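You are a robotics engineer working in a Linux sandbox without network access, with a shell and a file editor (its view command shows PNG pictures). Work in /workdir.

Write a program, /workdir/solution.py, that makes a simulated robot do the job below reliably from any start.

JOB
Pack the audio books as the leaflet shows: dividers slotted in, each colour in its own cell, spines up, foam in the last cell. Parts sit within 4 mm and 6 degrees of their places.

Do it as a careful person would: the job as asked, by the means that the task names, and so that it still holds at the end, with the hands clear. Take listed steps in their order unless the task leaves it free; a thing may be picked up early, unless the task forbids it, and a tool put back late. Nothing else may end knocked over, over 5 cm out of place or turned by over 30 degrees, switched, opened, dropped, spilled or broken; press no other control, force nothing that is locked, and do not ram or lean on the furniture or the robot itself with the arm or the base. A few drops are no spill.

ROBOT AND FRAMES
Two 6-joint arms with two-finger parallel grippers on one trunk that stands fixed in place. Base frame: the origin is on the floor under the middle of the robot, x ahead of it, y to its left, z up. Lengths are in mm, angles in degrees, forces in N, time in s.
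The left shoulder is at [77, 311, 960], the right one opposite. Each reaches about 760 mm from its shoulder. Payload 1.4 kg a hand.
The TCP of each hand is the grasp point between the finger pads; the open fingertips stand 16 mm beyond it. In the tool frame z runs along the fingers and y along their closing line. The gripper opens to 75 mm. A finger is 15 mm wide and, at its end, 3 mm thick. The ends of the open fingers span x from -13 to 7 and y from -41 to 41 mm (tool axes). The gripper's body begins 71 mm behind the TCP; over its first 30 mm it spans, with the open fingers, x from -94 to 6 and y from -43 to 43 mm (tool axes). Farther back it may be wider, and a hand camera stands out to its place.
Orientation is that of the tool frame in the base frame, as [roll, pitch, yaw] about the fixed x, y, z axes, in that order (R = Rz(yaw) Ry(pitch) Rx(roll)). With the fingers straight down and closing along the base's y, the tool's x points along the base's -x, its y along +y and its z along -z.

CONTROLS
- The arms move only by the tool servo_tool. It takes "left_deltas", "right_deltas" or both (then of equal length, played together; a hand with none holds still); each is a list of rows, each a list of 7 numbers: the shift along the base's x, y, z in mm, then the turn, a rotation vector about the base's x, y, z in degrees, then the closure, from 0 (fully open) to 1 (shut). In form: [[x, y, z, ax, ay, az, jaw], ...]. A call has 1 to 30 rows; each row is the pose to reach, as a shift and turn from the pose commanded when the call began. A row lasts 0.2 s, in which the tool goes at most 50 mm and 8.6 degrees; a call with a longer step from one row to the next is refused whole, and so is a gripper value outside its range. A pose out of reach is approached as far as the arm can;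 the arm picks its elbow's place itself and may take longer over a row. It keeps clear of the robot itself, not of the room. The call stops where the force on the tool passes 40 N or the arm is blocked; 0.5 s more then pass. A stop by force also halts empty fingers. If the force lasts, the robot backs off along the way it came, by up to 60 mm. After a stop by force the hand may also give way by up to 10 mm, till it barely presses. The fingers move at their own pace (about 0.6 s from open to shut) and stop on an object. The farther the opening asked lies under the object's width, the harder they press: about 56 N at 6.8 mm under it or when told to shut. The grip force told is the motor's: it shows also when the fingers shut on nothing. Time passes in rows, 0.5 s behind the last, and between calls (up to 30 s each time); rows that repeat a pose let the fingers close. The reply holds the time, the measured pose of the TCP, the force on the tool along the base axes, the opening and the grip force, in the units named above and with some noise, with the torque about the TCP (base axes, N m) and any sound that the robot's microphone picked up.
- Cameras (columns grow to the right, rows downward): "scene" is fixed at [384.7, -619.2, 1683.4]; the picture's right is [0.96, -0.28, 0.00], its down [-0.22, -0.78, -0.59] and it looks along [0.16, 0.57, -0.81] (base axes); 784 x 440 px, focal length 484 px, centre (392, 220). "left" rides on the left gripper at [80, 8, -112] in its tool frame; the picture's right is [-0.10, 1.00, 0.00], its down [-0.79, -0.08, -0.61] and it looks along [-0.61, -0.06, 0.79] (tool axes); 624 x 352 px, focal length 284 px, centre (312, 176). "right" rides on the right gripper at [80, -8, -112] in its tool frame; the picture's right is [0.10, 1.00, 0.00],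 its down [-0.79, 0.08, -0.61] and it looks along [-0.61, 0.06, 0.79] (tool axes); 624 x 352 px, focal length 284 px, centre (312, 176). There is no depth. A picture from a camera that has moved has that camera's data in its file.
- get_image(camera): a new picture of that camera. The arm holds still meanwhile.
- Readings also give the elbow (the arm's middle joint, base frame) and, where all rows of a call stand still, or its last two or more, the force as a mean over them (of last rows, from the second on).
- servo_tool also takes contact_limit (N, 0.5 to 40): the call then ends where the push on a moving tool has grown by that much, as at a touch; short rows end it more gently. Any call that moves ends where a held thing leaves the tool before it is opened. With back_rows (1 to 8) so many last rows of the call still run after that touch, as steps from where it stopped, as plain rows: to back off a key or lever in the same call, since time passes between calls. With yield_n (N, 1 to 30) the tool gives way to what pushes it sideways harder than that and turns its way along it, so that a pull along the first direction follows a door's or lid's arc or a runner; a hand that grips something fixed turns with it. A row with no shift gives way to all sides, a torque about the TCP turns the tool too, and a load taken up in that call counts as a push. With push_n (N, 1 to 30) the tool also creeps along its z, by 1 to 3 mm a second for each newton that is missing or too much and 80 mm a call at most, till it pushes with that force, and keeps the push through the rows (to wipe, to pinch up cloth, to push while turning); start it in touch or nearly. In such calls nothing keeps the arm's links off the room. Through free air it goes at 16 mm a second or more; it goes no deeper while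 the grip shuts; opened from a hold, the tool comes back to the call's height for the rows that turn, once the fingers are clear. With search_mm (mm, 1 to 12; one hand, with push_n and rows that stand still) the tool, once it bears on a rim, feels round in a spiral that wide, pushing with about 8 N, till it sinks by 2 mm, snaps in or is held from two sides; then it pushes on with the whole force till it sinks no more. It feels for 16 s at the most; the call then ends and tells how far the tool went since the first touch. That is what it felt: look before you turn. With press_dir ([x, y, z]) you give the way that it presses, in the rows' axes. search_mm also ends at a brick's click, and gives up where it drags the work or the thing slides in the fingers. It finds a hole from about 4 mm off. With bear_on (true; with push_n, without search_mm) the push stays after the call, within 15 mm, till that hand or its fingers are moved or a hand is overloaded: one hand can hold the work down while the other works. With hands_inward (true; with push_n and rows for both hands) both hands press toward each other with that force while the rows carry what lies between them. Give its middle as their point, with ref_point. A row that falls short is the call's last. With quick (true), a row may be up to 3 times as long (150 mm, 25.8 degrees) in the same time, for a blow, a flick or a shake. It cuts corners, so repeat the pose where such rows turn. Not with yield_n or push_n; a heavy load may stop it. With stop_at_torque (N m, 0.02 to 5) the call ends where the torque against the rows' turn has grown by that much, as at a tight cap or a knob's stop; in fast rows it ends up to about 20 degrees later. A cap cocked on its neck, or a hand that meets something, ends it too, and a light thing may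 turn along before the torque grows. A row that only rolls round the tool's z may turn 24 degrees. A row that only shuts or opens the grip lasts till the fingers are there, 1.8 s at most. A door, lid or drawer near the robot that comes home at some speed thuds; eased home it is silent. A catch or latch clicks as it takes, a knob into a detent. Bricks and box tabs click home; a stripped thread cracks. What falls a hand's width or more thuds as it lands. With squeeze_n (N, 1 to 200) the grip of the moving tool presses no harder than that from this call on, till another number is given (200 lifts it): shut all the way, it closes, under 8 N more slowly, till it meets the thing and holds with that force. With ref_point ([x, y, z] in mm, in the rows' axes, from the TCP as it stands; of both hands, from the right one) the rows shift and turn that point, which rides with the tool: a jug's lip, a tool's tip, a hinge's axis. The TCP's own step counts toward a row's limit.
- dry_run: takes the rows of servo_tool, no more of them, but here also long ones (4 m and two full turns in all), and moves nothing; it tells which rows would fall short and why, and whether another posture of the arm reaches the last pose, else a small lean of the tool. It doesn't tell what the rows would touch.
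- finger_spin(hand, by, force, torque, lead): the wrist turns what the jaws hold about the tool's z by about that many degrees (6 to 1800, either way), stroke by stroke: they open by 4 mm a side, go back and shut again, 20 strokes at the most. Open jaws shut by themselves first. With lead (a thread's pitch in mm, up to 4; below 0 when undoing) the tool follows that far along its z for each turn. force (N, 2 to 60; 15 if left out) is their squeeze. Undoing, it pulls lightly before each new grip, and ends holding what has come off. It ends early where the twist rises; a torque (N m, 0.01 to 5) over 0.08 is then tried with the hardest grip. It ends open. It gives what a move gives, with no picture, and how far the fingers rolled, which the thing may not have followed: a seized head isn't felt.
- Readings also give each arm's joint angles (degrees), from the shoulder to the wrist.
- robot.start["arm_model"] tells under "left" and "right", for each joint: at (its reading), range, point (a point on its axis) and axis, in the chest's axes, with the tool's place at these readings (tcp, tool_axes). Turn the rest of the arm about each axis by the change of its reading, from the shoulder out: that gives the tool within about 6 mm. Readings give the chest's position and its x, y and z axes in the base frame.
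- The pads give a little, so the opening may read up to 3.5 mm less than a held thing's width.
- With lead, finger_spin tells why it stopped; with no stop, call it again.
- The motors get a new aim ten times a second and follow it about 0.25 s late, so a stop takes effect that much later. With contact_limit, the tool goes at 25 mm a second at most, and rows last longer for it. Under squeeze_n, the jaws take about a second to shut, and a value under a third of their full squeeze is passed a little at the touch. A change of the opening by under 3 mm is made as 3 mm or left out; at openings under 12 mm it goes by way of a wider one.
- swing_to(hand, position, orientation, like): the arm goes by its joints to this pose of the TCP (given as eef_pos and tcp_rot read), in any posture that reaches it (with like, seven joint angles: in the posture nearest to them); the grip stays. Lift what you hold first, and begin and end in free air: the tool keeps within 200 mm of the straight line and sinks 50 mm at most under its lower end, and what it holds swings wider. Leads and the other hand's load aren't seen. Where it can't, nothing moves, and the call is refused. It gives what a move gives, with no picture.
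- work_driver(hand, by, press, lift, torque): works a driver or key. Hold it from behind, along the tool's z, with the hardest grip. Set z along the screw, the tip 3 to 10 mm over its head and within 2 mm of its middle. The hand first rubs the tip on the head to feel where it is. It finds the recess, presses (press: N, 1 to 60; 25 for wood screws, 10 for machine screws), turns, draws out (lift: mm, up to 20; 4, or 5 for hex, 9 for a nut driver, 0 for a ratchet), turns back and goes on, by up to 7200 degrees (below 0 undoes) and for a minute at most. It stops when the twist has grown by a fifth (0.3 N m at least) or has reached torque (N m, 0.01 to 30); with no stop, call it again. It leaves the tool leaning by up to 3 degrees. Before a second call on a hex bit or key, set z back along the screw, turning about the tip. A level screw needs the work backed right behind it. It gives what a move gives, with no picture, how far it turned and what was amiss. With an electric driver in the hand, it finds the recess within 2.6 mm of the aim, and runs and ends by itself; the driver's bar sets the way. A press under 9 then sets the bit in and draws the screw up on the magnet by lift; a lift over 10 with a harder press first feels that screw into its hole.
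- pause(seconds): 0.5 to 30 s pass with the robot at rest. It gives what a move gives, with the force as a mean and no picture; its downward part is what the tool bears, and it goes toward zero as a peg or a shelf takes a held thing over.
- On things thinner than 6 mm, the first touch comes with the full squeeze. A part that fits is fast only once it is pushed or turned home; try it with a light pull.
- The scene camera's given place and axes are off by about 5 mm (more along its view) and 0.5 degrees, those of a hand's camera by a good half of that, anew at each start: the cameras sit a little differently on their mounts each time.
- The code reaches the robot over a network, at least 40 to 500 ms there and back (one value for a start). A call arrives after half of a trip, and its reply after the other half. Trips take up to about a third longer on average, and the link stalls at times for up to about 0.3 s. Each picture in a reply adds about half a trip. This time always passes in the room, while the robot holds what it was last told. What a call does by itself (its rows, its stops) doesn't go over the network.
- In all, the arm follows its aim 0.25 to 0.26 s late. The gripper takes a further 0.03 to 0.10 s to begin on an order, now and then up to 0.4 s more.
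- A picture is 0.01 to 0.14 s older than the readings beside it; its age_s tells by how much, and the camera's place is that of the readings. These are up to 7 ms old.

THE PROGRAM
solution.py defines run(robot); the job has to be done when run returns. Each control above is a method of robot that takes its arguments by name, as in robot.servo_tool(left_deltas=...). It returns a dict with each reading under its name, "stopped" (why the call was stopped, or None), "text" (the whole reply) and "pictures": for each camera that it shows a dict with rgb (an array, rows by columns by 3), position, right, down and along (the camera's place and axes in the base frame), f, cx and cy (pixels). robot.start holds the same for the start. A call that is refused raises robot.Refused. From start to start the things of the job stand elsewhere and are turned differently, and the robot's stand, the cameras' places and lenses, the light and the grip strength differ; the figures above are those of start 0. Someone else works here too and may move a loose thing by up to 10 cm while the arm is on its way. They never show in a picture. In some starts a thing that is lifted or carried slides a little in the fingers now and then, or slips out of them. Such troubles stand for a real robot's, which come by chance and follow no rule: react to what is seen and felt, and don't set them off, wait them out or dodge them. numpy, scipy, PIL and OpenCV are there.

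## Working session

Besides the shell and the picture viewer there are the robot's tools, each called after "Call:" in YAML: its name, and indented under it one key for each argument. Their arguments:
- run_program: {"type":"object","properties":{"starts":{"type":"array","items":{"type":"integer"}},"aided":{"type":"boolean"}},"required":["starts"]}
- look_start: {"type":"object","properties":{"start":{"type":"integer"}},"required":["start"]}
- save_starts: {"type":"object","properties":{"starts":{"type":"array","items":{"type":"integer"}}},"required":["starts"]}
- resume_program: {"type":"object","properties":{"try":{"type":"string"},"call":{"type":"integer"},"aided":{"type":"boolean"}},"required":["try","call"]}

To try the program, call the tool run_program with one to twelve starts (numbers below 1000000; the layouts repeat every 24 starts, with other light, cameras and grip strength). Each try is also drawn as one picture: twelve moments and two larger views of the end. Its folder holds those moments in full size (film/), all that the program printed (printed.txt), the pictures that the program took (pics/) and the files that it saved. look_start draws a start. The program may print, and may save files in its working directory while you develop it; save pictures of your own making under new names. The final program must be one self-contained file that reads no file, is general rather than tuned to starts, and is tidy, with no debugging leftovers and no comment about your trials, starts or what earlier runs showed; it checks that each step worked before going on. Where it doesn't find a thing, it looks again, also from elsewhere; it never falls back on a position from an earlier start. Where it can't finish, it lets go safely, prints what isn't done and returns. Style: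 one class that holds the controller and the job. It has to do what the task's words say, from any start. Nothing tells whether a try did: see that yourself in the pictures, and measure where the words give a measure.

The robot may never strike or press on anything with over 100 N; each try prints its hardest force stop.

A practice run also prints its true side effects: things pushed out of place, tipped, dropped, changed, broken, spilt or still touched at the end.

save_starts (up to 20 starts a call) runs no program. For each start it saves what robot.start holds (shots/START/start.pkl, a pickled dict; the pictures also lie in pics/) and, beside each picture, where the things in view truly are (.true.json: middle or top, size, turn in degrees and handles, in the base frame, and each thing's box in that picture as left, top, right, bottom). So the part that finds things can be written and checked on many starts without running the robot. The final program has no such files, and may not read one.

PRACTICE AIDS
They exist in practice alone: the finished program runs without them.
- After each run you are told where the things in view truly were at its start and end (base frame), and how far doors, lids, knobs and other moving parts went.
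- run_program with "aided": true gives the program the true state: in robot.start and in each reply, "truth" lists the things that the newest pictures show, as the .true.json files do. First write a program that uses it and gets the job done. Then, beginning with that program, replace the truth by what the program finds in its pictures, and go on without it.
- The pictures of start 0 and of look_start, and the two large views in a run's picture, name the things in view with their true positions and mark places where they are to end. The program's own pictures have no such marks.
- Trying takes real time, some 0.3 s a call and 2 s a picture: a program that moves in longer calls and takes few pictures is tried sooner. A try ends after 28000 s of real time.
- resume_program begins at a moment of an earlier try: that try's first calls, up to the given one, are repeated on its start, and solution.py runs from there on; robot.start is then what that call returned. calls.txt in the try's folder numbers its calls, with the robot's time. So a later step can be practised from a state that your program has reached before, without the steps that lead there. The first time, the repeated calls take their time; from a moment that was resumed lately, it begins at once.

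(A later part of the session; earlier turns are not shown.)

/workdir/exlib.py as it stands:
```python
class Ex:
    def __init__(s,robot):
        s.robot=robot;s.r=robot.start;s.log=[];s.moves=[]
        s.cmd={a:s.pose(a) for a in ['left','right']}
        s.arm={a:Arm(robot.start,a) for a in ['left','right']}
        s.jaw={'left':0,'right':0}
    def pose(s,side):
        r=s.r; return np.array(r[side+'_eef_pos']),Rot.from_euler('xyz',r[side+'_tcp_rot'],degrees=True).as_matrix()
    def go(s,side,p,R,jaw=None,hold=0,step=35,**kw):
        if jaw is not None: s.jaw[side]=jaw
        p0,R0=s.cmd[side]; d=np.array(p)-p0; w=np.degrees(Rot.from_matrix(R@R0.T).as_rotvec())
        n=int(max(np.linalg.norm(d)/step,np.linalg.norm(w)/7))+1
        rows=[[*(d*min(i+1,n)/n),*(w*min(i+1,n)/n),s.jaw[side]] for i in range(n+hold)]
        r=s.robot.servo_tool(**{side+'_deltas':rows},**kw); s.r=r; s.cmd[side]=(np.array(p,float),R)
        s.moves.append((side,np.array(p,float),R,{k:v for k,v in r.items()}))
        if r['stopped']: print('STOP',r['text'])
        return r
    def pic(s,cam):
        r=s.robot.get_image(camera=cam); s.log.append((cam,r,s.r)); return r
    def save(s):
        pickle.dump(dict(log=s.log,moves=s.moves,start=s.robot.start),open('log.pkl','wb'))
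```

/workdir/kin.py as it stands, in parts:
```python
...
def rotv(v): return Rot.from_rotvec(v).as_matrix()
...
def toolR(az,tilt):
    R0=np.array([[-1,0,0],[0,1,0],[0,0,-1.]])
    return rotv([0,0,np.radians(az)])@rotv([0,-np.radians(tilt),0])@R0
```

```bash
cd /workdir && cat cal0.py && cat cal2.py && cat cal4.py && cat ex2.py
```

```text
from vis import *
import sys
np.set_printoptions(precision=2,suppress=True,linewidth=200)
def chroma(img):
    L=np.log(np.maximum(img,0)+12);return np.stack([L[...,0]-L[...,1],L[...,1]-L[...,2]],-1)
def feat(v):
    L=np.log(v.img+20);m=L.mean(2,keepdims=True);v.F=np.ascontiguousarray(m*0.6+(L-m)*2.0)
def strength(v,uv,n,R):
    offs=np.arange(-R-1,R+1.01,0.5);P=profile(v.F,uv,n,offs)
    return offs[2:-2],np.linalg.norm(P[:,4:]-P[:,:-4],axis=2)
def coarse(v,S,R=36):
    F=cv2.GaussianBlur(v.F,(0,0),1.2);gx=cv2.Sobel(F,-1,1,0)/8;gy=cv2.Sobel(F,-1,0,1)/8
    uv=np.vstack([s.uv for s in S]);n=np.vstack([s.n for s in S]);w=np.concatenate([np.where(s.ona&s.onb,0.3,1) for s in S])
    ang=(np.round(np.arctan2(n[:,1],n[:,0])/np.pi*12).astype(int))%12
    G=[]
    for k in range(12):
        a=k*np.pi/12;g=np.linalg.norm(gx*np.cos(a)+gy*np.sin(a),axis=2);p=np.linalg.norm(-gx*np.sin(a)+gy*np.cos(a),axis=2)
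        g=np.tanh(np.maximum(g-p,0)/0.08);g[v.mask>0]=0.15;G.append(cv2.GaussianBlur(g,(0,0),1.))
    G=np.array(G);d=np.c_[(uv-v.c)/v.f,np.ones(len(uv))][::2];ang=ang[::2];w=w[::2]
    best=(-1,None);h,wd=v.mask.shape
    grid=np.array(list(itertools.product(np.arange(-7,7.1,.5),np.arange(-7,7.1,.5),np.arange(-6,6.1,1))))
    Rs=Rot.from_rotvec(grid,degrees=True).as_matrix();sc=[]
    for c in np.array_split(np.arange(len(Rs)),10):
        y=np.einsum('nj,kji->kni',d,Rs[c]);u=(v.f*y[...,:2]/y[...,2:]+v.c).round().astype(int)
        ok=(u[...,0]>=0)&(u[...,0]<wd)&(u[...,1]>=0)&(u[...,1]<h)
        sc.append((np.where(ok,G[ang,u[...,1].clip(0,h-1),u[...,0].clip(0,wd-1)],0.15)*w).sum(1)/w.sum())
    sc=np.concatenate(sc);i=sc.argmax();v.T=v.T@pose(rv=grid[i]);return sc[i],grid[i]
def fitcam(v,bodies,use,sched=(6,4,3,2,2,1.5,1.5),sig=(8,8,8,3,3,3)):
    T0=v.T.copy();W0=np.diag(1/np.array(sig,float)**2)
    for it,R in enumerate(sched):
        S=[samples(v,b,bodies) for b in use]
        X=np.vstack([app(b.T,s.X) for b,s in zip(use,S)]);uv=np.vstack([s.uv for s in S]);n=np.vstack([s.n for s in S])
        if len(X)<30: return None
        offs,g=strength(v,uv,n,R+1)
        pk=(g[:,1:-1]>=g[:,:-2])&(g[:,1:-1]>g[:,2:])
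        sc=np.where(pk,np.tanh(g[:,1:-1]/0.4)*np.exp(-0.5*(offs[1:-1]/R)**2),0);j=sc.argmax(1)+1;i=np.arange(len(j))
        a,b,c=g[i,j-1],g[i,j],g[i,j+1];d=offs[j]+0.25*(a-c)/np.minimum(a-2*b+c,-1e-6)
        w0=np.where(sc.max(1)>0,np.tanh(b/0.3)**2,0);d=np.where(w0>0,d,0);tgt=uv+d[:,None]*n
        for k in range(4):
            Y=app(inv(v.T),X);u=v.f*Y[:,:2]/Y[:,2:]+v.c;r=((tgt-u)*n).sum(1)
            a=v.f/Y[:,2:]*np.c_[n,-(n*Y[:,:2]).sum(1)/Y[:,2]]
            J=-np.c_[a,np.cross(Y,a)*np.pi/180];w=w0/(1+(r/(0.3*R))**2)**2/(1.0**2)
            H=J.T@(J*w[:,None]);dx=np.linalg.solve(H+W0,J.T@(w*r)-W0@twist(inv(T0)@v.T));v.T=v.T@ptw(dx)
    return NS(H=H,r=r,w=w,w0=w0,uv=u,tgt=tgt,n=n,S=S,X=X,inl=np.mean((np.abs(r)<0.7)&(w0>0.1)))
def world(tr,dy,rx):
    b=[t for t in tr if t['name']=='cassette box'][0]
    B=[NS(T=pose([*b['centre'][:2],740],[0,0,b['yaw']+90]),blocks=box_blocks())]
    for y0,sg in((225+dy,1),(-165+dy,-1)):
        for k in range(4):
            for x in(-66,66):
                if k==0 and x>0: continue
                B.append(NS(T=pose([rx+x,y0+sg*40*k,746]),blocks=np.array([block((-54.5,54.5),(-8.5,8.5),(0,70))])))
    return B
if __name__=='__main__':
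  for run,dy in(('005_start12',50),('005_start8',0)):
    d=pickle.load(open(f'runs/{run}/log.pkl','rb'));B=world(d['start']['truth'],dy,395);out=[];ims=[]
    for i,(c,r,rr) in enumerate(d['log']):
        if c=='scene': continue
        v=view(r['pictures'][c]);feat(v);hand_mask(v,c,rr[c+'_gripper_width']);T0=v.T.copy()
        S=[samples(v,b,B) for b in B];sc=coarse(v,S);f=fitcam(v,B,B)
        print(i,c,sc,twist(inv(T0)@v.T),len(f.r),round(f.inl,2),flush=True)
        out.append((i,c,T0,v.T,f.H,f.inl,rr));
        im=draw(v,f.uv);cs,_=cv2.findContours(cv2.resize(v.mask,None,fx=3,fy=3),cv2.RETR_LIST,cv2.CHAIN_APPROX_SIMPLE);cv2.drawContours(im,cs,-1,(255,255,0),1)
        cv2.imwrite(f'v/{run}_{i}.png',im)
    pickle.dump(out,open(f'v/{run}.pkl','wb'))
from cal0 import *
from kin import Arm
from scipy.optimize import least_squares
def mount(side):
    sg=1 if side=='left' else -1
    M=np.eye(4);u,_,vt=np.linalg.svd(np.array([[-.1*sg,1,0],[-.79,-.08*sg,-.61],[-.61,-.06*sg,.79]]).T);M[:3,:3]=u@vt;M[:3,3]=[80,8*sg,-112];return M
def tcp(r,s):
    T=np.eye(4);T[:3,3]=r[s+'_eef_pos'];T[:3,:3]=Rot.from_euler('xyz',r[s+'_tcp_rot'],degrees=True).as_matrix();return T
def jac(arm,q,p):
    _,_,P,A=arm.fk(q,True);return np.vstack([np.cross(A,p-P).T*np.pi/180,A.T]),P,A
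if __name__=='__main__':
 for run in['005_start12','005_start8']:
  d=pickle.load(open(f'runs/{run}/log.pkl','rb'));out=pickle.load(open(f'v/{run}.pkl','rb'))
  for side in['left','right']:
    arm=Arm(d['start'],side);O=[o for o in out if o[1]==side]
    Q=[np.array(o[6][side+'_joint angles'])[arm.idx] for o in O]
    def pred(x,o,q):
        def F(q):
            p,R=arm.fk(q);T=np.eye(4);T[:3,:3]=R;T[:3,3]=p;return T
        return F(q+x[:6])@inv(F(q))@o[2]@ptw(x[6:12])
    def res(x):
        return np.r_[np.concatenate([twist(inv(pred(x,o,q))@o[3])*[1,1,1,4,4,4] for o,q in zip(O,Q)]),x[:6]/3,x[6:9]/3,x[9:12]/.3]
    s=least_squares(res,np.zeros(12),loss='soft_l1');print(run,side,s.x)
    r=s.fun[:-12].reshape(-1,6)/[1,1,1,4,4,4];print(' mad',np.median(np.abs(r),0))
    if side=='left' and run.endswith('12'):
        for o,q,a in zip(O,Q,r): print(o[0],round(o[5],2),q,a)
from cal2 import *
import sys
def racks(dy,rx):
    B=[]
    for yc,sg in((325+dy,1),(-265+dy,-1)):
        bl=[block((-135,135),(-125,125),(0,6))]
        for k in range(4):
            for x in(-66,66):
                if k==0 and x>0: continue
                y=sg*(-100+40*k);bl.append(block((x-54.5,x+54.5),(y-8.5,y+8.5),(6,76)))
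                for s in(-1,1): bl.append(block((x-50,x+50),(y+s*9.5,y+s*12.5),(6,20)))
        B.append(NS(T=pose([rx,yc,740]),blocks=np.array(bl)))
    return B
def F(arm,q):
    p,R=arm.fk(q);T=np.eye(4);T[:3,:3]=R;T[:3,3]=p;return T
def model(arm,O,Q):
    def pred(x,o,q): return F(arm,q+x[:6])@inv(F(arm,q))@o[2]@ptw(x[6:12])
    def res(x): return np.r_[np.concatenate([twist(inv(pred(x,o,q))@o[3])*[1,1,1,4,4,4] for o,q in zip(O,Q)]),x[:6]/3,x[6:9]/3,x[9:12]/.3]
    s=least_squares(res,np.zeros(12),loss='cauchy');return lambda o,q:pred(s.x,o,q)
if __name__=='__main__':
    run,dy=sys.argv[1],int(sys.argv[2])
    d=pickle.load(open(f'runs/{run}/log.pkl','rb'));out=pickle.load(open(f'v/{run}.pkl','rb'))
    B=world(d['start']['truth'],dy,395)[:1]+racks(dy,395);new=[];rng=np.random.default_rng(0)
    for side in['left','right']:
        arm=Arm(d['start'],side);O=[o for o in out if o[1]==side];Q=[np.array(o[6][side+'_joint angles'])[arm.idx] for o in O];m=model(arm,O,Q)
        for o,q in zip(O,Q):
            v=view(d['log'][o[0]][1]['pictures'][side]);feat(v);hand_mask(v,side,o[6][side+'_gripper_width']);fs={}
            for name,use in(('box',B[:1]),('left',B[1:2]),('right',B[2:])):
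                best=None
                for T in(o[3],m(o,q)):
                    v.T=T.copy();f=fitcam(v,B,use,sched=(5,3,2,1.5,1.5))
                    if f is not None and len(f.r)>250 and(best is None or f.inl>best[2]): best=(v.T,f.H,f.inl,len(f.r))
                if best: fs[name]=(inv(use[0].T)@best[0],*best[1:])
            new.append((o[0],side,o[2],q,fs,o[6]))
    pickle.dump((new,[b.T for b in B]),open(f'v/{run}_b.pkl','wb'))
def run(robot):
    e=Ex(robot);rng=np.random.default_rng(1)
    box=[t for t in robot.start['truth'] if t['name']=='cassette box'][0]['centre']
    divs=sorted([t['centre'] for t in robot.start['truth'] if 'divider' in t['name']],key=lambda c:c[1])
    rx=divs[0][0]; dy=0 if divs[0][1] in(-372,-332) else 50
    for a,sg in (('left',1),('right',-1)): e.go(a,[260,460*sg,1000],toolR(0,0))
    e.pic('scene')
    for a,sg in (('left',1),('right',-1)):
        arm=e.arm[a];n=0;poses=[]
        while len(poses)<26:
            tgt=np.array([box[0],box[1],780.]) if len(poses)<16 else np.array([rx,(300 if sg>0 else -240)+dy,780.])
            az=-sg*rng.uniform(-25,85) if len(poses)<16 else -sg*rng.uniform(-40,60);tilt=rng.uniform(-5,28);z=rng.uniform(860,980)
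            R=toolR(az,tilt);camoff=R@np.array([80,0,-112.]);d=R@np.array([-0.45,0,0.89])
            k=(z+camoff[2]-780)/-d[2];p=tgt-d*k-camoff+np.r_[rng.normal(0,20,2),0]
            q,err=arm.ik(p,R,margin=3)
            if err<0.5 and q[2]>35 and p[0]>230 and p[1]*sg>-60: poses.append((p,R))
        for p,R in poses:
            e.go(a,p,R,hold=1);e.pic(a)
        p=np.array([440,60.*sg,900]);R=toolR(0,20)
        e.go(a,p,R);e.pic(a)
        for ax in range(3):
            for k in [1,2,3,4,5,6,7,8,7,6,5,4,3,2,1,0,-1,-2,-3,-4,-5,-6,0]:
                pp=p.copy();pp[ax]+=k;e.go(a,pp,R)
                if k in(8,-6) : e.pic(a)
        for i in range(4): e.go(a,p,R,hold=8)
        for j in (0.3,0.55,0.75,0.95,1): e.go(a,p,R,jaw=j);e.pic(a)
        e.go(a,[260,460*sg,1000],toolR(0,0),jaw=0)
    e.save()
```

View /workdir/start0/pics/000_scene.png

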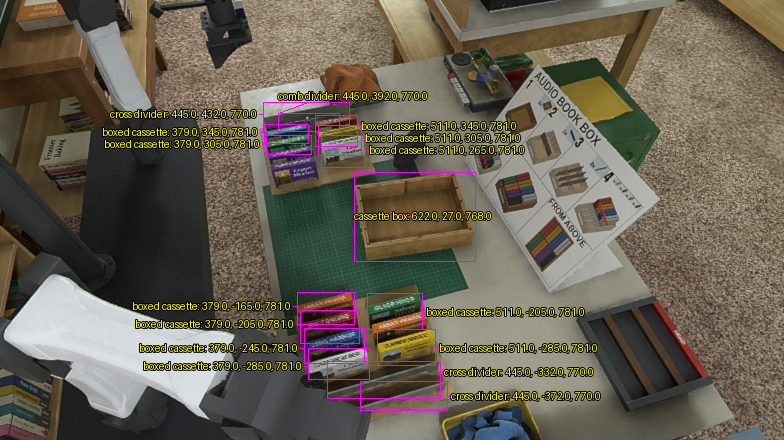

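```bash
cd /workdir && cat > ex3.py <<'EOF'
def rows_to(e,side,pts,jaw):
    p0,R0=e.cmd[side]
    return [[*(p-p0),*np.degrees(Rot.from_matrix(R@R0.T).as_rotvec()),jaw] for p,R in pts]
def play(e,side,pts,**kw):
    r=e.robot.servo_tool(**{side+'_deltas':rows_to(e,side,pts,e.jaw[side])},**kw);e.r=r;e.cmd[side]=pts[-1]
    e.moves.append((side,pts[-1][0],pts[-1][1],dict(r)))
    if r['stopped']: print('STOP',r['text'])
    return r
def run(robot):
    e=Ex(robot);rng=np.random.default_rng(1)
    box=[t for t in robot.start['truth'] if t['name']=='cassette box'][0]
    for a,sg in (('left',1),('right',-1)): e.go(a,[260,460*sg,1000],toolR(0,0))
    print(robot.dry_run(left_deltas=[[600,0,0,0,0,0,0]])['text'])
    print(robot.dry_run(left_deltas=[[10,0,0,0,0,0,0]]))
    out=[]
    for a,sg,p,R in(('right',-1,np.array([470,50,890.]),toolR(0,30)),('left',1,np.array([385,50,860.]),toolR(0,12))):
        e.go(a,p+[0,0,30],R)
        for mode in range(3):
            for k in range(14):
                d=np.r_[rng.uniform(-1.5,1.5,2),0];depth=0 if k%2==0 else 10
                tang=np.cross([0,0,1],p-[60,300*sg,0]);tang/=np.linalg.norm(tang)
                Rs=R@rotv(np.radians([1.5,1.5,1.5]))
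                if mode==0: pts=[(p+d+[0,0,z],R) for z in(15,30,30,25,20,15,10,5,0)]
                elif mode==1: pts=[(p+d+[0,0,15]+4*tang,R),(p+d+[0,0,30]+8*tang,Rs),(p+d+[0,0,30]+8*tang,Rs),(p+d+[0,0,25]+4*tang,R)]+[(p+d+[0,0,z],R) for z in(20,15,10,5,0)]
                else: pts=[(p+d+[0,0,15]+4*tang,R),(p+d+[0,0,30]+8*tang,Rs),(p+d+[0,0,30]+8*tang,Rs),(p+d+[0,0,25]+4*tang,R)]+[(p+d+[0,0,z],R) for z in(20,17.5,15,12.5,10,7.5,5,2.5,0)]
                if depth: pts+=[(p+d+[0,0,-z],R) for z in((5,10) if mode<2 else(2.5,5,7.5,10))]
                r=play(e,a,pts+pts[-1:])
                pp,RR=e.pose(a);er=np.r_[pp-pts[-1][0],np.degrees(Rot.from_matrix(RR@R.T).as_rotvec())]
                print(a,mode,depth,d[:2].round(1),er.round(2),r[a+'_joint angles'])
        e.go(a,[260,460*sg,1000],toolR(0,0))
    # drag
    c=np.array(box['centre'],float);yaw=(box['yaw']+90+90)%180-90;Rb=rotv([0,0,np.radians(yaw)])
    g=c+Rb@[-70,85,0];g[2]=792;R=toolR(yaw,30)
    e.go('left',g+[-40,0,90],R,jaw=0.3);e.pic('left');e.go('left',g+[0,0,30],R);e.go('left',g,R,step=10);e.pic('left');e.pic('scene')
    print(e.go('left',g,R,jaw=1,hold=4)['text']);e.pic('left')
    g2=np.array([410,15,0.])+[-70,85,0];g2[2]=792
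    print(e.go('left',g2,toolR(0,30),step=12)['text']);e.pic('left');print(e.pic('scene')['truth'][0])
    e.go('left',g2,toolR(0,30),jaw=0.4,hold=3);e.go('left',g2+[0,0,80],toolR(0,30));e.go('left',[260,460,1000],toolR(0,0));e.pic('scene')
    e.save()
EOF
cat kin.py exlib.py ex3.py > solution.py
```

```text
(no output)
```

Call:
run_program:
  starts: [0,8]
  aided: true

```text
start 0: the program ran to its end; ended at 296 s after 107 calls; force stops 0; side effects: none; picture: runs/006_start0/film.png
truly, at the start (base frame, mm): cassette box middle [622.0, 27.0, 768.0], turned -96.0 degrees; comb divider middle [445.0, 392.0, 770.0], turned 0.0 degrees; cross divider middle [445.0, 432.0, 770.0], turned 0.0 degrees; cross divider middle [445.0, -332.0, 770.0], turned 0.0 degrees; cross divider middle [445.0, -372.0, 770.0], turned 0.0 degrees; boxed cassette middle [379.0, -205.0, 781.0], turned -90.0 degrees; boxed cassette middle [511.0, 345.0, 781.0], turned -90.0 degrees; boxed cassette middle [511.0, -285.0, 781.0], turned -90.0 degrees; boxed cassette middle [511.0, 305.0, 781.0], turned -90.0 degrees; boxed cassette middle [379.0, -245.0, 781.0], turned -90.0 degrees; boxed cassette middle [379.0, 345.0, 781.0], turned -90.0 degrees; boxed cassette middle [379.0, -285.0, 781.0], turned -90.0 degrees; boxed cassette middle [511.0, 265.0, 781.0], turned -90.0 degrees; boxed cassette middle [379.0, 305.0, 781.0], turned -90.0 degrees; boxed cassette middle [511.0, -205.0, 781.0], turned -90.0 degrees; boxed cassette middle [379.0, -165.0, 781.0], turned -90.0 degrees
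truly, at the end (base frame, mm): cassette box middle [442.0, 27.0, 768.0], turned -84.0 degrees; comb divider middle [445.0, 392.0, 770.0], turned 0.0 degrees; cross divider middle [445.0, 432.0, 770.0], turned 0.0 degrees; cross divider middle [445.0, -332.0, 770.0], turned 0.0 degrees; cross divider middle [445.0, -372.0, 770.0], turned 0.0 degrees; boxed cassette middle [379.0, -205.0, 781.0], turned -90.0 degrees; boxed cassette middle [511.0, 345.0, 781.0], turned -90.0 degrees; boxed cassette middle [511.0, -285.0, 781.0], turned -90.0 degrees; boxed cassette middle [511.0, 305.0, 781.0], turned -90.0 degrees; boxed cassette middle [379.0, -245.0, 781.0], turned -90.0 degrees; boxed cassette middle [379.0, 345.0, 781.0], turned -90.0 degrees; boxed cassette middle [379.0, -285.0, 781.0], turned -90.0 degrees; boxed cassette middle [511.0, 265.0, 781.0], turned -90.0 degrees; boxed cassette middle [379.0, 305.0, 781.0], turned -90.0 degrees; boxed cassette middle [511.0, -205.0, 781.0], turned -90.0 degrees; boxed cassette middle [379.0, -165.0, 781.0], turned -90.0 degrees
-0.23] [36.7, 32.1, 0.0, 88.7, 48.8, 97.0, 35.9]
left 2 10 [-1.1  0.7] [ 2.23 -0.4   5.5  -0.49 -0.4  -0.21] [36.7, 33.0, 0.0, 89.6, 47.1, 96.9, 35.9]
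left 2 0 [-0.9 -0.3] [ 0.74  0.72  3.5  -0.39 -0.   -0.08] [36.7, 32.6, 0.0, 88.3, 49.2, 96.8, 36.1]
left 2 10 [-0.8  1. ] [ 1.5  -0.92  7.   -0.59 -0.4   0.07] [36.7, 32.8, 0.0, 89.4, 47.4, 96.9, 36.2]
left 2 0 [-0.3  1.4] [ 1.43 -0.12  5.5  -0.68 -0.6   0.15] [36.6, 31.9, 0.0, 88.9, 48.7, 96.9, 36.1]
left 2 10 [0.4 0.6] [ 1.52 -1.38  5.1  -0.59 -0.4  -0.13] [36.7, 33.2, 0.0, 89.3, 47.2, 96.9, 36.0]
left 2 0 [ 0.1 -0.6] [ 1.84  0.37  7.4  -0.39 -0.5   0.02] [36.7, 32.4, 0.0, 87.7, 49.7, 97.1, 36.1]
left 2 10 [-0.3  1.3] [ 1.01 -1.62  5.1  -0.39 -0.3  -0.08] [36.8, 33.1, 0.0, 89.5, 47.2, 97.0, 36.2]
clock: 285.3
left_eef_pos: [562.1, 119.5, 798.7]
left_tcp_rot: [179.4, 30.4, 172.1]
left_wrist_force: [-0.4, 0.2, 2.9]
left_mean force: [-0.43, 0.93, 2.83]
left_moment: [-0.22, -0.08, -0.43]
left_gripper_width: 10.8
left_finger_force: 56.6
left_joint angles: [21.1, 49.7, 0.0, 77.9, 22.7, 97.2, 11.4]
left_elbow: [267.2, 219.9, 1130.8]
right_eef_pos: [262.1, -457.8, 997.6]
right_tcp_rot: [-179.9, 0.4, 179.8]
right_wrist_force: [0.6, 0.2, -0.5]
right_mean force: [-0.15, 0.08, -0.18]
right_moment: [0.01, -0.01, 0.04]
right_gripper_width: 75.0
right_finger_force: 0.1
right_joint angles: [-32.8, 4.1, 0.0, 96.3, 79.2, 89.8, -32.6]
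right_elbow: [92.9, -321.0, 1223.0]
left joints allow a turn about the tool's z of: [130.0, -100.0]
chest position: [-0.0, -0.1, 960.2]
chest axes: [[1.0, 0.0, 0.0001], [0.0, 1.0, 0.0], [-0.0001, 0.0, 1.0]]
clock: 289.8
left_eef_pos: [359.2, 102.0, 797.7]
left_tcp_rot: [-179.4, 33.6, -176.8]
left_wrist_force: [5.3, 0.0, 0.1]
left_moment: [-0.07, 0.14, 0.15]
left_gripper_width: 10.8
left_finger_force: 55.9
left_joint angles: [39.3, 19.4, 0.0, 130.7, 3.5, 111.5, 37.2]
left_elbow: [142.8, 232.1, 1209.0]
right_eef_pos: [262.1, -457.8, 997.6]
right_tcp_rot: [-179.9, 0.4, 179.8]
right_wrist_force: [0.0, 0.5, 0.2]
right_moment: [0.02, -0.02, -0.01]
right_gripper_width: 75.0
right_finger_force: 0.1
right_joint angles: [-32.8, 4.1, 0.0, 96.3, 79.2, 89.8, -32.6]
right_elbow: [92.9, -321.0, 1223.0]
left joints allow a turn about the tool's z of: [160.0, -80.0]
chest position: [0.2, -0.1, 960.2]
chest axes: [[1.0, 0.0, -0.0001], [0.0, 1.0, 0.0], [0.0001, 0.0, 1.0]]
{'name': 'cassette box', 'centre': [442.0, 27.0, 768.0], 'size': [181.0, 250.0, 57.0], 'yaw': -84.0, 'tilt': 0, 'foot_top_z': [740.0, 797.0]}

start 8: the program ran to its end; ended at 325 s after 107 calls; force stops 0; side effects: none; picture: runs/006_start8/film.png
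truly, at the start (base frame, mm): cassette box middle [589.0, 17.0, 768.0], turned -97.0 degrees; comb divider middle [395.0, 392.0, 770.0], turned 0.0 degrees; cross divider middle [395.0, 432.0, 770.0], turned 0.0 degrees; cross divider middle [395.0, -332.0, 770.0], turned 0.0 degrees; cross divider middle [395.0, -372.0, 770.0], turned 0.0 degrees; boxed cassette middle [329.0, -205.0, 781.0], turned -90.0 degrees; boxed cassette middle [461.0, 345.0, 781.0], turned -90.0 degrees; boxed cassette middle [461.0, -285.0, 781.0], turned -90.0 degrees; boxed cassette middle [461.0, 305.0, 781.0], turned -90.0 degrees; boxed cassette middle [329.0, -245.0, 781.0], turned -90.0 degrees; boxed cassette middle [329.0, 345.0, 781.0], turned -90.0 degrees; boxed cassette middle [329.0, -285.0, 781.0], turned -90.0 degrees; boxed cassette middle [461.0, 265.0, 781.0], turned -90.0 degrees; boxed cassette middle [329.0, 305.0, 781.0], turned -90.0 degrees; boxed cassette middle [461.0, -205.0, 781.0], turned -90.0 degrees; boxed cassette middle [329.0, -165.0, 781.0], turned -90.0 degrees
truly, at the end (base frame, mm): cassette box middle [435.0, 28.0, 768.0], turned -85.0 degrees; comb divider middle [395.0, 392.0, 770.0], turned 0.0 degrees; cross divider middle [395.0, 432.0, 770.0], turned 0.0 degrees; cross divider middle [395.0, -332.0, 770.0], turned 0.0 degrees; cross divider middle [395.0, -372.0, 770.0], turned 0.0 degrees; boxed cassette middle [329.0, -205.0, 781.0], turned -90.0 degrees; boxed cassette middle [461.0, 345.0, 781.0], turned -90.0 degrees; boxed cassette middle [461.0, -285.0, 781.0], turned -90.0 degrees; boxed cassette middle [461.0, 305.0, 781.0], turned -90.0 degrees; boxed cassette middle [329.0, -245.0, 781.0], turned -90.0 degrees; boxed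 cassette middle [329.0, 345.0, 781.0], turned -90.0 degrees; boxed cassette middle [329.0, -285.0, 781.0], turned -90.0 degrees; boxed cassette middle [461.0, 265.0, 781.0], turned -90.0 degrees; boxed cassette middle [329.0, 305.0, 781.0], turned -90.0 degrees; boxed cassette middle [461.0, -205.0, 781.0], turned -90.0 degrees; boxed cassette middle [329.0, -165.0, 781.0], turned -90.0 degrees
.36  4.3  -0.29 -0.1  -0.16] [36.7, 32.4, 0.0, 88.4, 49.3, 97.0, 35.9]
left 2 10 [-1.1  0.7] [ 1.33 -0.    4.8  -0.49 -0.3  -0.01] [36.6, 32.9, 0.0, 89.9, 47.0, 96.9, 36.1]
left 2 0 [-0.9 -0.3] [ 1.74  0.22  6.7  -0.59 -0.3  -0.03] [36.7, 32.3, 0.0, 88.1, 49.4, 96.8, 36.1]
left 2 10 [-0.8  1. ] [ 1.    0.28  6.   -0.49 -0.2  -0.  ] [36.6, 32.9, 0.0, 89.6, 47.4, 96.9, 36.0]
left 2 0 [-0.3  1.4] [ 1.53 -0.82  5.1  -0.49 -0.3  -0.11] [36.6, 32.4, 0.0, 88.3, 49.1, 96.9, 35.9]
left 2 10 [0.4 0.6] [ 1.72  0.02  5.7  -0.68 -0.2  -0.15] [36.4, 33.1, 0.0, 89.4, 47.2, 96.6, 35.7]
left 2 0 [ 0.1 -0.6] [ 1.14 -0.63  5.8  -0.59 -0.2  -0.13] [36.8, 32.6, 0.0, 87.7, 49.5, 96.8, 36.1]
left 2 10 [-0.3  1.3] [ 2.01 -0.82  6.3  -0.68 -0.2   0.05] [36.5, 33.0, 0.0, 89.4, 47.4, 96.7, 36.0]
clock: 312.1
left_eef_pos: [530.9, 110.5, 797.8]
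left_tcp_rot: [178.6, 30.4, 170.6]
left_wrist_force: [-1.9, 0.8, 1.9]
left_mean force: [-1.43, 0.2, 1.93]
left_moment: [0.42, 0.02, -0.28]
left_gripper_width: 10.9
left_finger_force: 52.7
left_joint angles: [23.6, 44.6, 0.0, 87.6, 18.5, 98.5, 12.4]
left_elbow: [247.9, 217.9, 1148.1]
right_eef_pos: [260.8, -460.3, 999.5]
right_tcp_rot: [179.9, 0.1, 179.9]
right_wrist_force: [0.0, 0.0, -0.9]
right_mean force: [0.29, 0.1, 0.3]
right_moment: [0.0, -0.01, 0.03]
right_gripper_width: 75.1
right_finger_force: 0.0
right_joint angles: [-33.3, 4.5, 0.0, 95.4, 80.0, 89.9, -33.2]
right_elbow: [93.8, -321.9, 1222.8]
left joints allow a turn about the tool's z of: [130.0, -100.0]
chest position: [0.0, -0.0, 959.8]
chest axes: [[1.0, 0.0, 0.0], [0.0, 1.0, 0.0], [0.0, 0.0, 1.0]]
clock: 316.6
left_eef_pos: [358.2, 105.4, 797.9]
left_tcp_rot: [177.9, 33.7, 179.5]
left_wrist_force: [4.7, 0.4, 1.6]
left_moment: [0.45, 0.21, -0.04]
left_gripper_width: 10.9
left_finger_force: 53.0
left_joint angles: [39.5, 19.3, 0.0, 130.7, 3.9, 112.2, 34.5]
left_elbow: [143.1, 232.2, 1209.1]
right_eef_pos: [260.8, -460.3, 999.5]
right_tcp_rot: [179.9, 0.1, 179.9]
right_wrist_force: [1.0, 0.3, 0.1]
right_moment: [0.0, 0.02, -0.02]
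right_gripper_width: 75.1
right_finger_force: 0.0
right_joint angles: [-33.3, 4.5, 0.0, 95.4, 80.0, 89.9, -33.2]
right_elbow: [93.8, -321.9, 1222.8]
left joints allow a turn about the tool's z of: [160.0, -80.0]
chest position: [0.1, -0.0, 959.8]
chest axes: [[1.0, 0.0, -0.0001], [0.0, 1.0, 0.0], [0.0001, 0.0, 1.0]]
{'name': 'cassette box', 'centre': [435.0, 28.0, 769.0], 'size': [181.0, 250.0, 57.0], 'yaw': -85.0, 'tilt': 0, 'foot_top_z': [740.0, 798.0]}
```

```bash
cd /workdir && head -60 runs/006_start0/printed.txt | cut -c1-400; sed -n 60,95p runs/006_start0/printed.txt; ls runs/006_start0/pics
```

```text
left hand would fall short: row 1 (row 1: joint 4 at its end (1 is at the shoulder); short by 475.0 mm and 0.0 degrees; no clear posture reaches the last pose from here)
{'stopped': None, 'text': 'every row is in reach', 'every row is in reach': '', 'truth': [{'name': 'cassette box', 'centre': [622.0, 27.0, 768.0], 'size': [181.0, 250.0, 57.0], 'yaw': -96.0, 'tilt': 0, 'foot_top_z': [740.0, 797.0]}, {'name': 'comb divider', 'centre': [445.0, 392.0, 770.0], 'size': [167.0, 3.0, 48.0], 'yaw': 0.0, 'tilt': 3, 'foot_top_z': [746.0, 794.0]}, {'name': 'cross divider', '
right 0 0 [0.  1.4] [-1.54 -0.65 -7.6  -0.44  1.1  -0.05] [43.8, 52.4, 0.0, 52.0, 54.2, 109.8, 39.9]
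right 0 10 [-1.1  1.3] [-1.03 -0.45 -4.9  -0.17  0.8   0.  ] [43.9, 51.8, 0.0, 54.9, 51.5, 109.9, 40.0]
right 0 0 [-0.6 -0.2] [-0.94  0.93 -2.7  -0.09  0.7  -0.05] [43.8, 51.6, 0.0, 52.5, 53.9, 109.9, 39.9]
right 0 10 [ 1.  -0.3] [-1.18  0.17 -1.8   0.    0.6  -0.1 ] [43.7, 51.6, 0.0, 54.6, 51.7, 109.9, 39.9]
right 0 0 [ 0.1 -1.4] [-1.25  2.32 -2.1   0.    0.6  -0.  ] [43.8, 51.6, 0.0, 52.4, 53.9, 109.9, 39.9]
right 0 10 [0.8 0.1] [-1.66 -0.21 -3.9  -0.09  0.7  -0.05] [43.7, 51.6, 0.0, 55.0, 51.3, 109.9, 39.9]
right 0 0 [-0.5  0.9] [-0.69 -0.47 -2.5  -0.09  0.7  -0.05] [43.8, 51.5, 0.0, 52.6, 53.8, 109.9, 39.9]
right 0 10 [-0.6 -0.1] [-1.41  0.34 -3.1  -0.17  0.8   0.  ] [43.8, 51.6, 0.0, 54.9, 51.7, 109.9, 39.9]
right 0 0 [-1.1 -0.3] [-0.6   0.99 -2.3  -0.09  0.7   0.05] [43.9, 51.5, 0.0, 52.5, 54.0, 109.9, 39.9]
right 0 10 [-0.9 -0.7] [-2.11 -0.19 -5.7  -0.35  1.    0.  ] [43.8, 51.5, 0.0, 55.6, 51.3, 109.9, 39.9]
right 0 0 [ 0.8 -0.7] [-1.05  0.36 -2.4   0.    0.5  -0.1 ] [43.7, 51.4, 0.0, 52.8, 53.6, 109.9, 39.8]
right 0 10 [-0.   1.4] [ 0.24  0.96  2.3   0.35  0.2  -0.  ] [43.9, 51.5, 0.0, 54.0, 51.9, 109.9, 39.9]
right 0 0 [1.4 0.7] [-1.48 -0.17 -1.5   0.09  0.4  -0.05] [43.8, 51.5, 0.0, 52.5, 53.7, 109.9, 39.9]
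right 0 10 [ 0.1 -0.7] [-0.32  1.27  0.1   0.17  0.4  -0.  ] [43.8, 51.3, 0.0, 54.8, 51.5, 109.9, 39.9]
right 1 0 [-1.   1.4] [-1.68  1.49 -5.8  -0.7   0.8   0.1 ] [44.2, 52.5, 0.0, 51.4, 54.6, 110.4, 40.1]
right 1 10 [ 0.  -1.2] [-1.75  0.85 -4.1  -0.52  0.4   0.  ] [43.9, 51.5, 0.0, 55.4, 51.2, 110.3, 39.8]
right 1 0 [0.4 0.8] [-2.27  0.07 -6.7  -0.7   0.7  -0.2 ] [44.0, 52.2, 0.0, 52.2, 54.1, 110.4, 40.1]
right 1 10 [0.3 1.3] [-2.64 -0.85 -6.2  -0.87  0.7   0.01] [44.1, 52.3, 0.0, 54.2, 52.1, 110.5, 39.9]
right 1 0 [-1.4  0.1] [-2.22 -0.69 -6.4  -0.7   0.6  -0.1 ] [44.1, 51.3, 0.0, 53.8, 53.3, 110.5, 40.0]
right 1 10 [-0.1 -1.3] [-1.58  0.51 -5.9  -0.78  0.5  -0.15] [43.9, 51.7, 0.0, 55.3, 51.3, 110.5, 39.9]
right 1 0 [0.4 1.1] [-2.02 -0.66 -8.8  -0.96  0.8  -0.24] [44.0, 52.5, 0.0, 52.1, 54.2, 110.6, 40.1]
right 1 10 [ 0.3 -0.7] [-1.68  0.52 -6.6  -0.69  0.4  -0.3 ] [44.0, 51.8, 0.0, 55.2, 51.2, 110.7, 40.1]
right 1 0 [1. 0.] [-1.92 -0.63 -7.6  -1.13  0.8  -0.14] [43.9, 52.6, 0.0, 51.8, 54.4, 110.6, 39.9]
right 1 10 [0.  0.8] [-1.43  0.64 -4.1  -0.69  0.2  -0.2 ] [44.1, 51.9, 0.0, 54.5, 51.7, 110.7, 40.1]
right 1 0 [-1.1  1. ] [-2.54 -0.96 -7.5  -0.78  0.5  -0.35] [44.2, 51.5, 0.0, 53.8, 53.2, 110.7, 40.3]
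right 1 10 [0.5 0.9] [-2.25 -1.36 -6.5  -0.61  0.6  -0.25] [43.9, 51.9, 0.0, 55.2, 51.3, 110.4, 40.1]
right 1 0 [-0.9  0.9] [-2.27 -1.01 -6.3  -0.7   0.7  -0.1 ] [44.1, 51.7, 0.0, 53.1, 53.7, 110.4, 40.1]
right 1 10 [-0.9 -1.3] [-0.47  0.06 -2.2  -0.35  0.2  -0.1 ] [43.9, 51.0, 0.0, 55.9, 50.9, 110.4, 39.8]
right 2 0 [1.1 1.1] [-0.87 -0.28 -5.9  -0.52  0.4  -0.3 ] [43.9, 52.2, 0.0, 52.2, 53.8, 110.4, 40.0]
right 2 10 [ 1.1 -0.1] [-1.53  0.18 -4.8  -0.7   0.6  -0.3 ] [43.9, 52.3, 0.0, 53.9, 52.2, 110.5, 40.1]
right 2 0 [-0.7 -1.5] [-1.62 -0.32 -6.1  -0.61  0.5  -0.15] [43.9, 51.1, 0.0, 54.1, 53.0, 110.5, 39.9]
right 2 10 [0.4 0.7] [-1.34 -0.06 -6.   -0.61  0.5  -0.05] [44.0, 52.2, 0.0, 54.4, 51.7, 110.4, 39.9]
right 2 0 [ 1.  -0.7] [-0.41  0.85 -6.4  -0.52  0.5  -0.4 ] [43.8, 52.3, 0.0, 52.0, 53.9, 110.5, 40.1]
right 2 10 [-0.9  0.4] [-1.95  0.08 -2.5  -0.7   0.6   0.1 ] [44.1, 51.8, 0.0, 54.4, 52.1, 110.5, 39.9]
right 2 0 [0.9 1.4] [-2.12  0.51 -7.3  -0.79  0.9  -0.14] [44.1, 52.9, 0.0, 51.0, 54.8, 110.4, 40.1]
right 2 10 [-1.  -0.1] [-1.05  1.45 -3.3  -0.44  0.5   0.05] [44.1, 51.7, 0.0, 54.7, 51.7, 110.3, 40.0]
right 2 0 [ 1.2 -0.2] [-2.38  1.13 -4.   -0.43  0.4   0.05] [44.0, 51.7, 0.0, 52.8, 53.6, 110.3, 39.8]
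right 2 10 [ 0.3 -1.4] [-0.57  0.63 -5.2  -0.61  0.5  -0.05] [43.8, 51.8, 0.0, 54.9, 51.4, 110.4, 39.8]
right 2 0 [0.5 1.3] [-0.42  0.34 -3.6  -0.35  0.3   0.  ] [43.9, 52.0, 0.0, 52.0, 53.8, 110.3, 39.8]
right 2 10 [1.  1.2] [-1.58 -0.46 -5.9  -0.7   0.6   0.  ] [43.9, 52.4, 0.0, 54.0, 51.9, 110.4, 39.8]
right 2 0 [ 0.5 -0.8] [-2.38 -0.44 -6.3  -0.78  0.7  -0.05] [43.9, 51.7, 0.0, 53.1, 53.7, 110.3, 39.8]
right 2 10 [ 0.8 -0.9] [-1.31  0.36 -3.9  -0.52  0.3   0.  ] [43.9, 51.6, 0.0, 55.2, 51.2, 110.4, 39.7]
left 0 0 [ 1.  -1.3] [-0.09 -0.39  6.3  -0.78 -0.3   0.03] [36.8, 32.4, 0.0, 87.9, 49.4, 96.7, 36.3]
left 0 10 [ 1. -1.] [ 0.72 -1.39  5.4  -0.68 -0.2   0.05] [36.8, 33.4, 0.0, 89.0, 47.4, 96.7, 36.3]
left 0 0 [-0.4 -0.5] [ 1.47 -0.85  6.2  -0.78 -0.3   0.03] [36.7, 32.4, 0.0, 88.0, 49.3, 96.7, 36.3]
left 0 10 [ 0.6 -1. ] [ 1.43 -1.74  6.1  -0.78 -0.3   0.03] [36.8, 33.4, 0.0, 88.7, 47.5, 96.7, 36.3]
left 0 0 [-0.3 -1.5] [ 1.91 -1.02  6.7  -0.78 -0.4   0.03] [36.8, 32.4, 0.0, 87.8, 49.3, 96.7, 36.3]
left 0 10 [-0.7 -0.2] [ 1.01 -0.86  5.8  -0.68 -0.2   0.05] [36.8, 33.0, 0.0, 89.4, 47.4, 96.7, 36.3]
left 0 0 [-1.2  0.4] [ 1.68 -2.1   6.8  -0.78 -0.4   0.03] [36.8, 32.2, 0.0, 88.2, 49.2, 96.8, 36.3]
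left 0 10 [-0.4  0.7] [ 0.16 -1.58  5.2  -0.59 -0.1  -0.03] [36.8, 33.0, 0.0, 89.6, 47.3, 96.8, 36.3]
left 0 0 [ 0.5 -0.2] [-1.56 -0.09  2.4  -0.39  0.2  -0.08] [36.8, 32.7, 0.0, 88.4, 49.2, 96.8, 36.3]
left 0 10 [1.1 0.4] [ 0.2  -1.    5.   -0.68 -0.3   0.15] [36.7, 33.1, 0.0, 89.4, 47.2, 96.8, 36.2]
left 0 0 [ 0.9 -0.5] [ 0.17 -1.13  4.7  -0.78 -0.4   0.03] [36.8, 32.4, 0.0, 88.3, 48.8, 96.8, 36.2]
left 0 10 [ 0.1 -0.9] [ 0.67 -1.39  6.4  -0.68 -0.3  -0.05] [36.9, 33.2, 0.0, 89.1, 47.5, 96.8, 36.3]
left 0 0 [ 1.5 -0.8] [ 1.01 -2.43  6.4  -0.78 -0.3   0.03] [36.8, 32.8, 0.0, 87.2, 49.6, 96.8, 36.3]
left 0 10 [-0.7 -1.3] [ 1.23 -1.02  6.2  -0.68 -0.3  -0.05] [36.9, 33.2, 0.0, 89.2, 47.4, 96.8, 36.3]
left 1 0 [-0.7  0.8] [ 1.73 -0.39  5.7  -0.49 -0.4  -0.11] [36.7, 32.2, 0.0, 88.4, 49.1, 97.0, 36.0]
left 1 10 [ 0.6 -1.1] [ 1.21 -0.59  5.8  -0.68 -0.3  -0.05] [36.7, 33.3, 0.0, 89.1, 47.3, 96.7, 36.2]
left 1 10 [ 0.6 -1.1] [ 1.21 -0.59  5.8  -0.68 -0.3  -0.05] [36.7, 33.3, 0.0, 89.1, 47.3, 96.7, 36.2]
left 1 0 [-0.4 -0.2] [ 2.17 -0.36  6.1  -0.59 -0.5   0.07] [36.7, 32.4, 0.0, 88.1, 49.2, 96.9, 36.1]
left 1 10 [ 0.5 -0.1] [ 1.11 -0.77  6.4  -0.59 -0.4  -0.03] [36.7, 33.1, 0.0, 89.1, 47.4, 96.9, 36.2]
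left 1 0 [0.3 1. ] [ 0.54  0.08  4.   -0.49 -0.1   0.1 ] [36.5, 32.4, 0.0, 88.5, 49.0, 96.8, 36.1]
left 1 10 [ 0.7 -0.4] [ 1.72 -1.1   5.7  -0.68 -0.5  -0.15] [36.7, 33.2, 0.0, 89.2, 47.1, 96.9, 36.0]
left 1 0 [-0.2 -0.4] [ 1.85 -0.8   4.4  -0.68 -0.2  -0.05] [36.7, 32.7, 0.0, 87.9, 49.1, 96.8, 36.2]
left 1 10 [-1.2 -0.9] [ 1.57 -1.21  5.7  -0.59 -0.3   0.17] [36.9, 33.1, 0.0, 89.3, 47.3, 97.0, 36.5]
left 1 0 [-0.6 -0.6] [ 1.05  0.26  3.8  -0.49 -0.2  -0.  ] [36.8, 32.5, 0.0, 88.4, 49.0, 96.9, 36.2]
left 1 10 [-0.6  0.2] [ 2.16 -0.33  6.6  -0.59 -0.2   0.07] [36.6, 33.1, 0.0, 89.1, 47.6, 96.8, 36.1]
left 1 0 [1.4 0.8] [ 1.48 -0.92  5.1  -0.49 -0.1  -0.1 ] [36.5, 32.9, 0.0, 87.5, 49.6, 96.7, 35.9]
left 1 10 [0.9 0.8] [ 1.03  0.42  6.6  -0.59 -0.4   0.07] [36.5, 32.8, 0.0, 89.5, 47.3, 96.8, 36.0]
left 1 0 [0.3 1.3] [ 1.71 -0.35  6.2  -0.59 -0.5  -0.13] [36.5, 32.2, 0.0, 88.3, 49.0, 96.9, 35.8]
left 1 10 [0.6 0. ] [ 2.43 -1.2   6.2  -0.78 -0.4   0.03] [36.6, 33.3, 0.0, 88.9, 47.4, 96.8, 36.1]
left 2 0 [-1.3 -0. ] [ 1.67  0.13  6.2  -0.59 -0.3   0.07] [36.7, 32.2, 0.0, 88.2, 49.3, 96.9, 36.2]
left 2 10 [-0.9 -1.1] [ 2.06 -0.5   6.7  -0.49 -0.5  -0.01] [36.9, 33.0, 0.0, 89.2, 47.4, 97.1, 36.3]
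left 2 0 [0.  0.9] [ 1.48 -0.86  6.4  -0.68 -0.3   0.25] [36.6, 32.3, 0.0, 88.1, 49.3, 96.7, 36.2]
left 2 10 [-0.6  0.8] [ 1.61 -0.31  6.   -0.49 -0.5  -0.11] [36.7, 32.8, 0.0, 89.7, 47.1, 97.1, 36.0]
left 2 0 [ 0.1 -1.1] [ 1.62 -0.15  6.4  -0.59 -0.3  -0.03] [36.7, 32.6, 0.0, 87.5, 49.6, 96.9, 36.2]
left 2 10 [ 1.4 -0.3] [ 2.21 -0.1   6.6  -0.78 -0.5   0.03] [36.5, 33.2, 0.0, 89.0, 47.3, 96.8, 35.9]
left 2 0 [-0.6  1. ] [ 1.31 -0.64  5.3  -0.59 -0.5  -0.23] [36.7, 32.1, 0.0, 88.7, 48.8, 97.0, 35.9]
left 2 10 [-1.1  0.7] [ 2.23 -0.4   5.5  -0.49 -0.4  -0.21] [36.7, 33.0, 0.0, 89.6, 47.1, 96.9, 35.9]
left 2 0 [-0.9 -0.3] [ 0.74  0.72  3.5  -0.39 -0.   -0.08] [36.7, 32.6, 0.0, 88.3, 49.2, 96.8, 36.1]
left 2 10 [-0.8  1. ] [ 1.5  -0.92  7.   -0.59 -0.4   0.07] [36.7, 32.8, 0.0, 89.4, 47.4, 96.9, 36.2]
left 2 0 [-0.3  1.4] [ 1.43 -0.12  5.5  -0.68 -0.6   0.15] [36.6, 31.9, 0.0, 88.9, 48.7, 96.9, 36.1]
left 2 10 [0.4 0.6] [ 1.52 -1.38  5.1  -0.59 -0.4  -0.13] [36.7, 33.2, 0.0, 89.3, 47.2, 96.9, 36.0]
left 2 0 [ 0.1 -0.6] [ 1.84  0.37  7.4  -0.39 -0.5   0.02] [36.7, 32.4, 0.0, 87.7, 49.7, 97.1, 36.1]
left 2 10 [-0.3  1.3] [ 1.01 -1.62  5.1  -0.39 -0.3  -0.08] [36.8, 33.1, 0.0, 89.5, 47.2, 97.0, 36.2]
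clock: 285.3
left_eef_pos: [562.1, 119.5, 798.7]
left_tcp_rot: [179.4, 30.4, 172.1]
left_wrist_force: [-0.4, 0.2, 2.9]
left_mean force: [-0.43, 0.93, 2.83]
left_moment: [-0.22, -0.08, -0.43]
left_gripper_width: 10.8
left_finger_force: 56.6
left_joint angles: [21.1, 49.7, 0.0, 77.9, 22.7, 97.2, 11.4]
000_left.json
000_left.png
000_right.json
000_right.png
000_scene.json
000_scene.png
127_left.json
127_left.png
131_left.json
131_left.png
132_scene.json
132_scene.png
134_left.json
134_left.png
136_left.json
136_left.png
137_scene.json
137_scene.png
141_scene.json
141_scene.png
```

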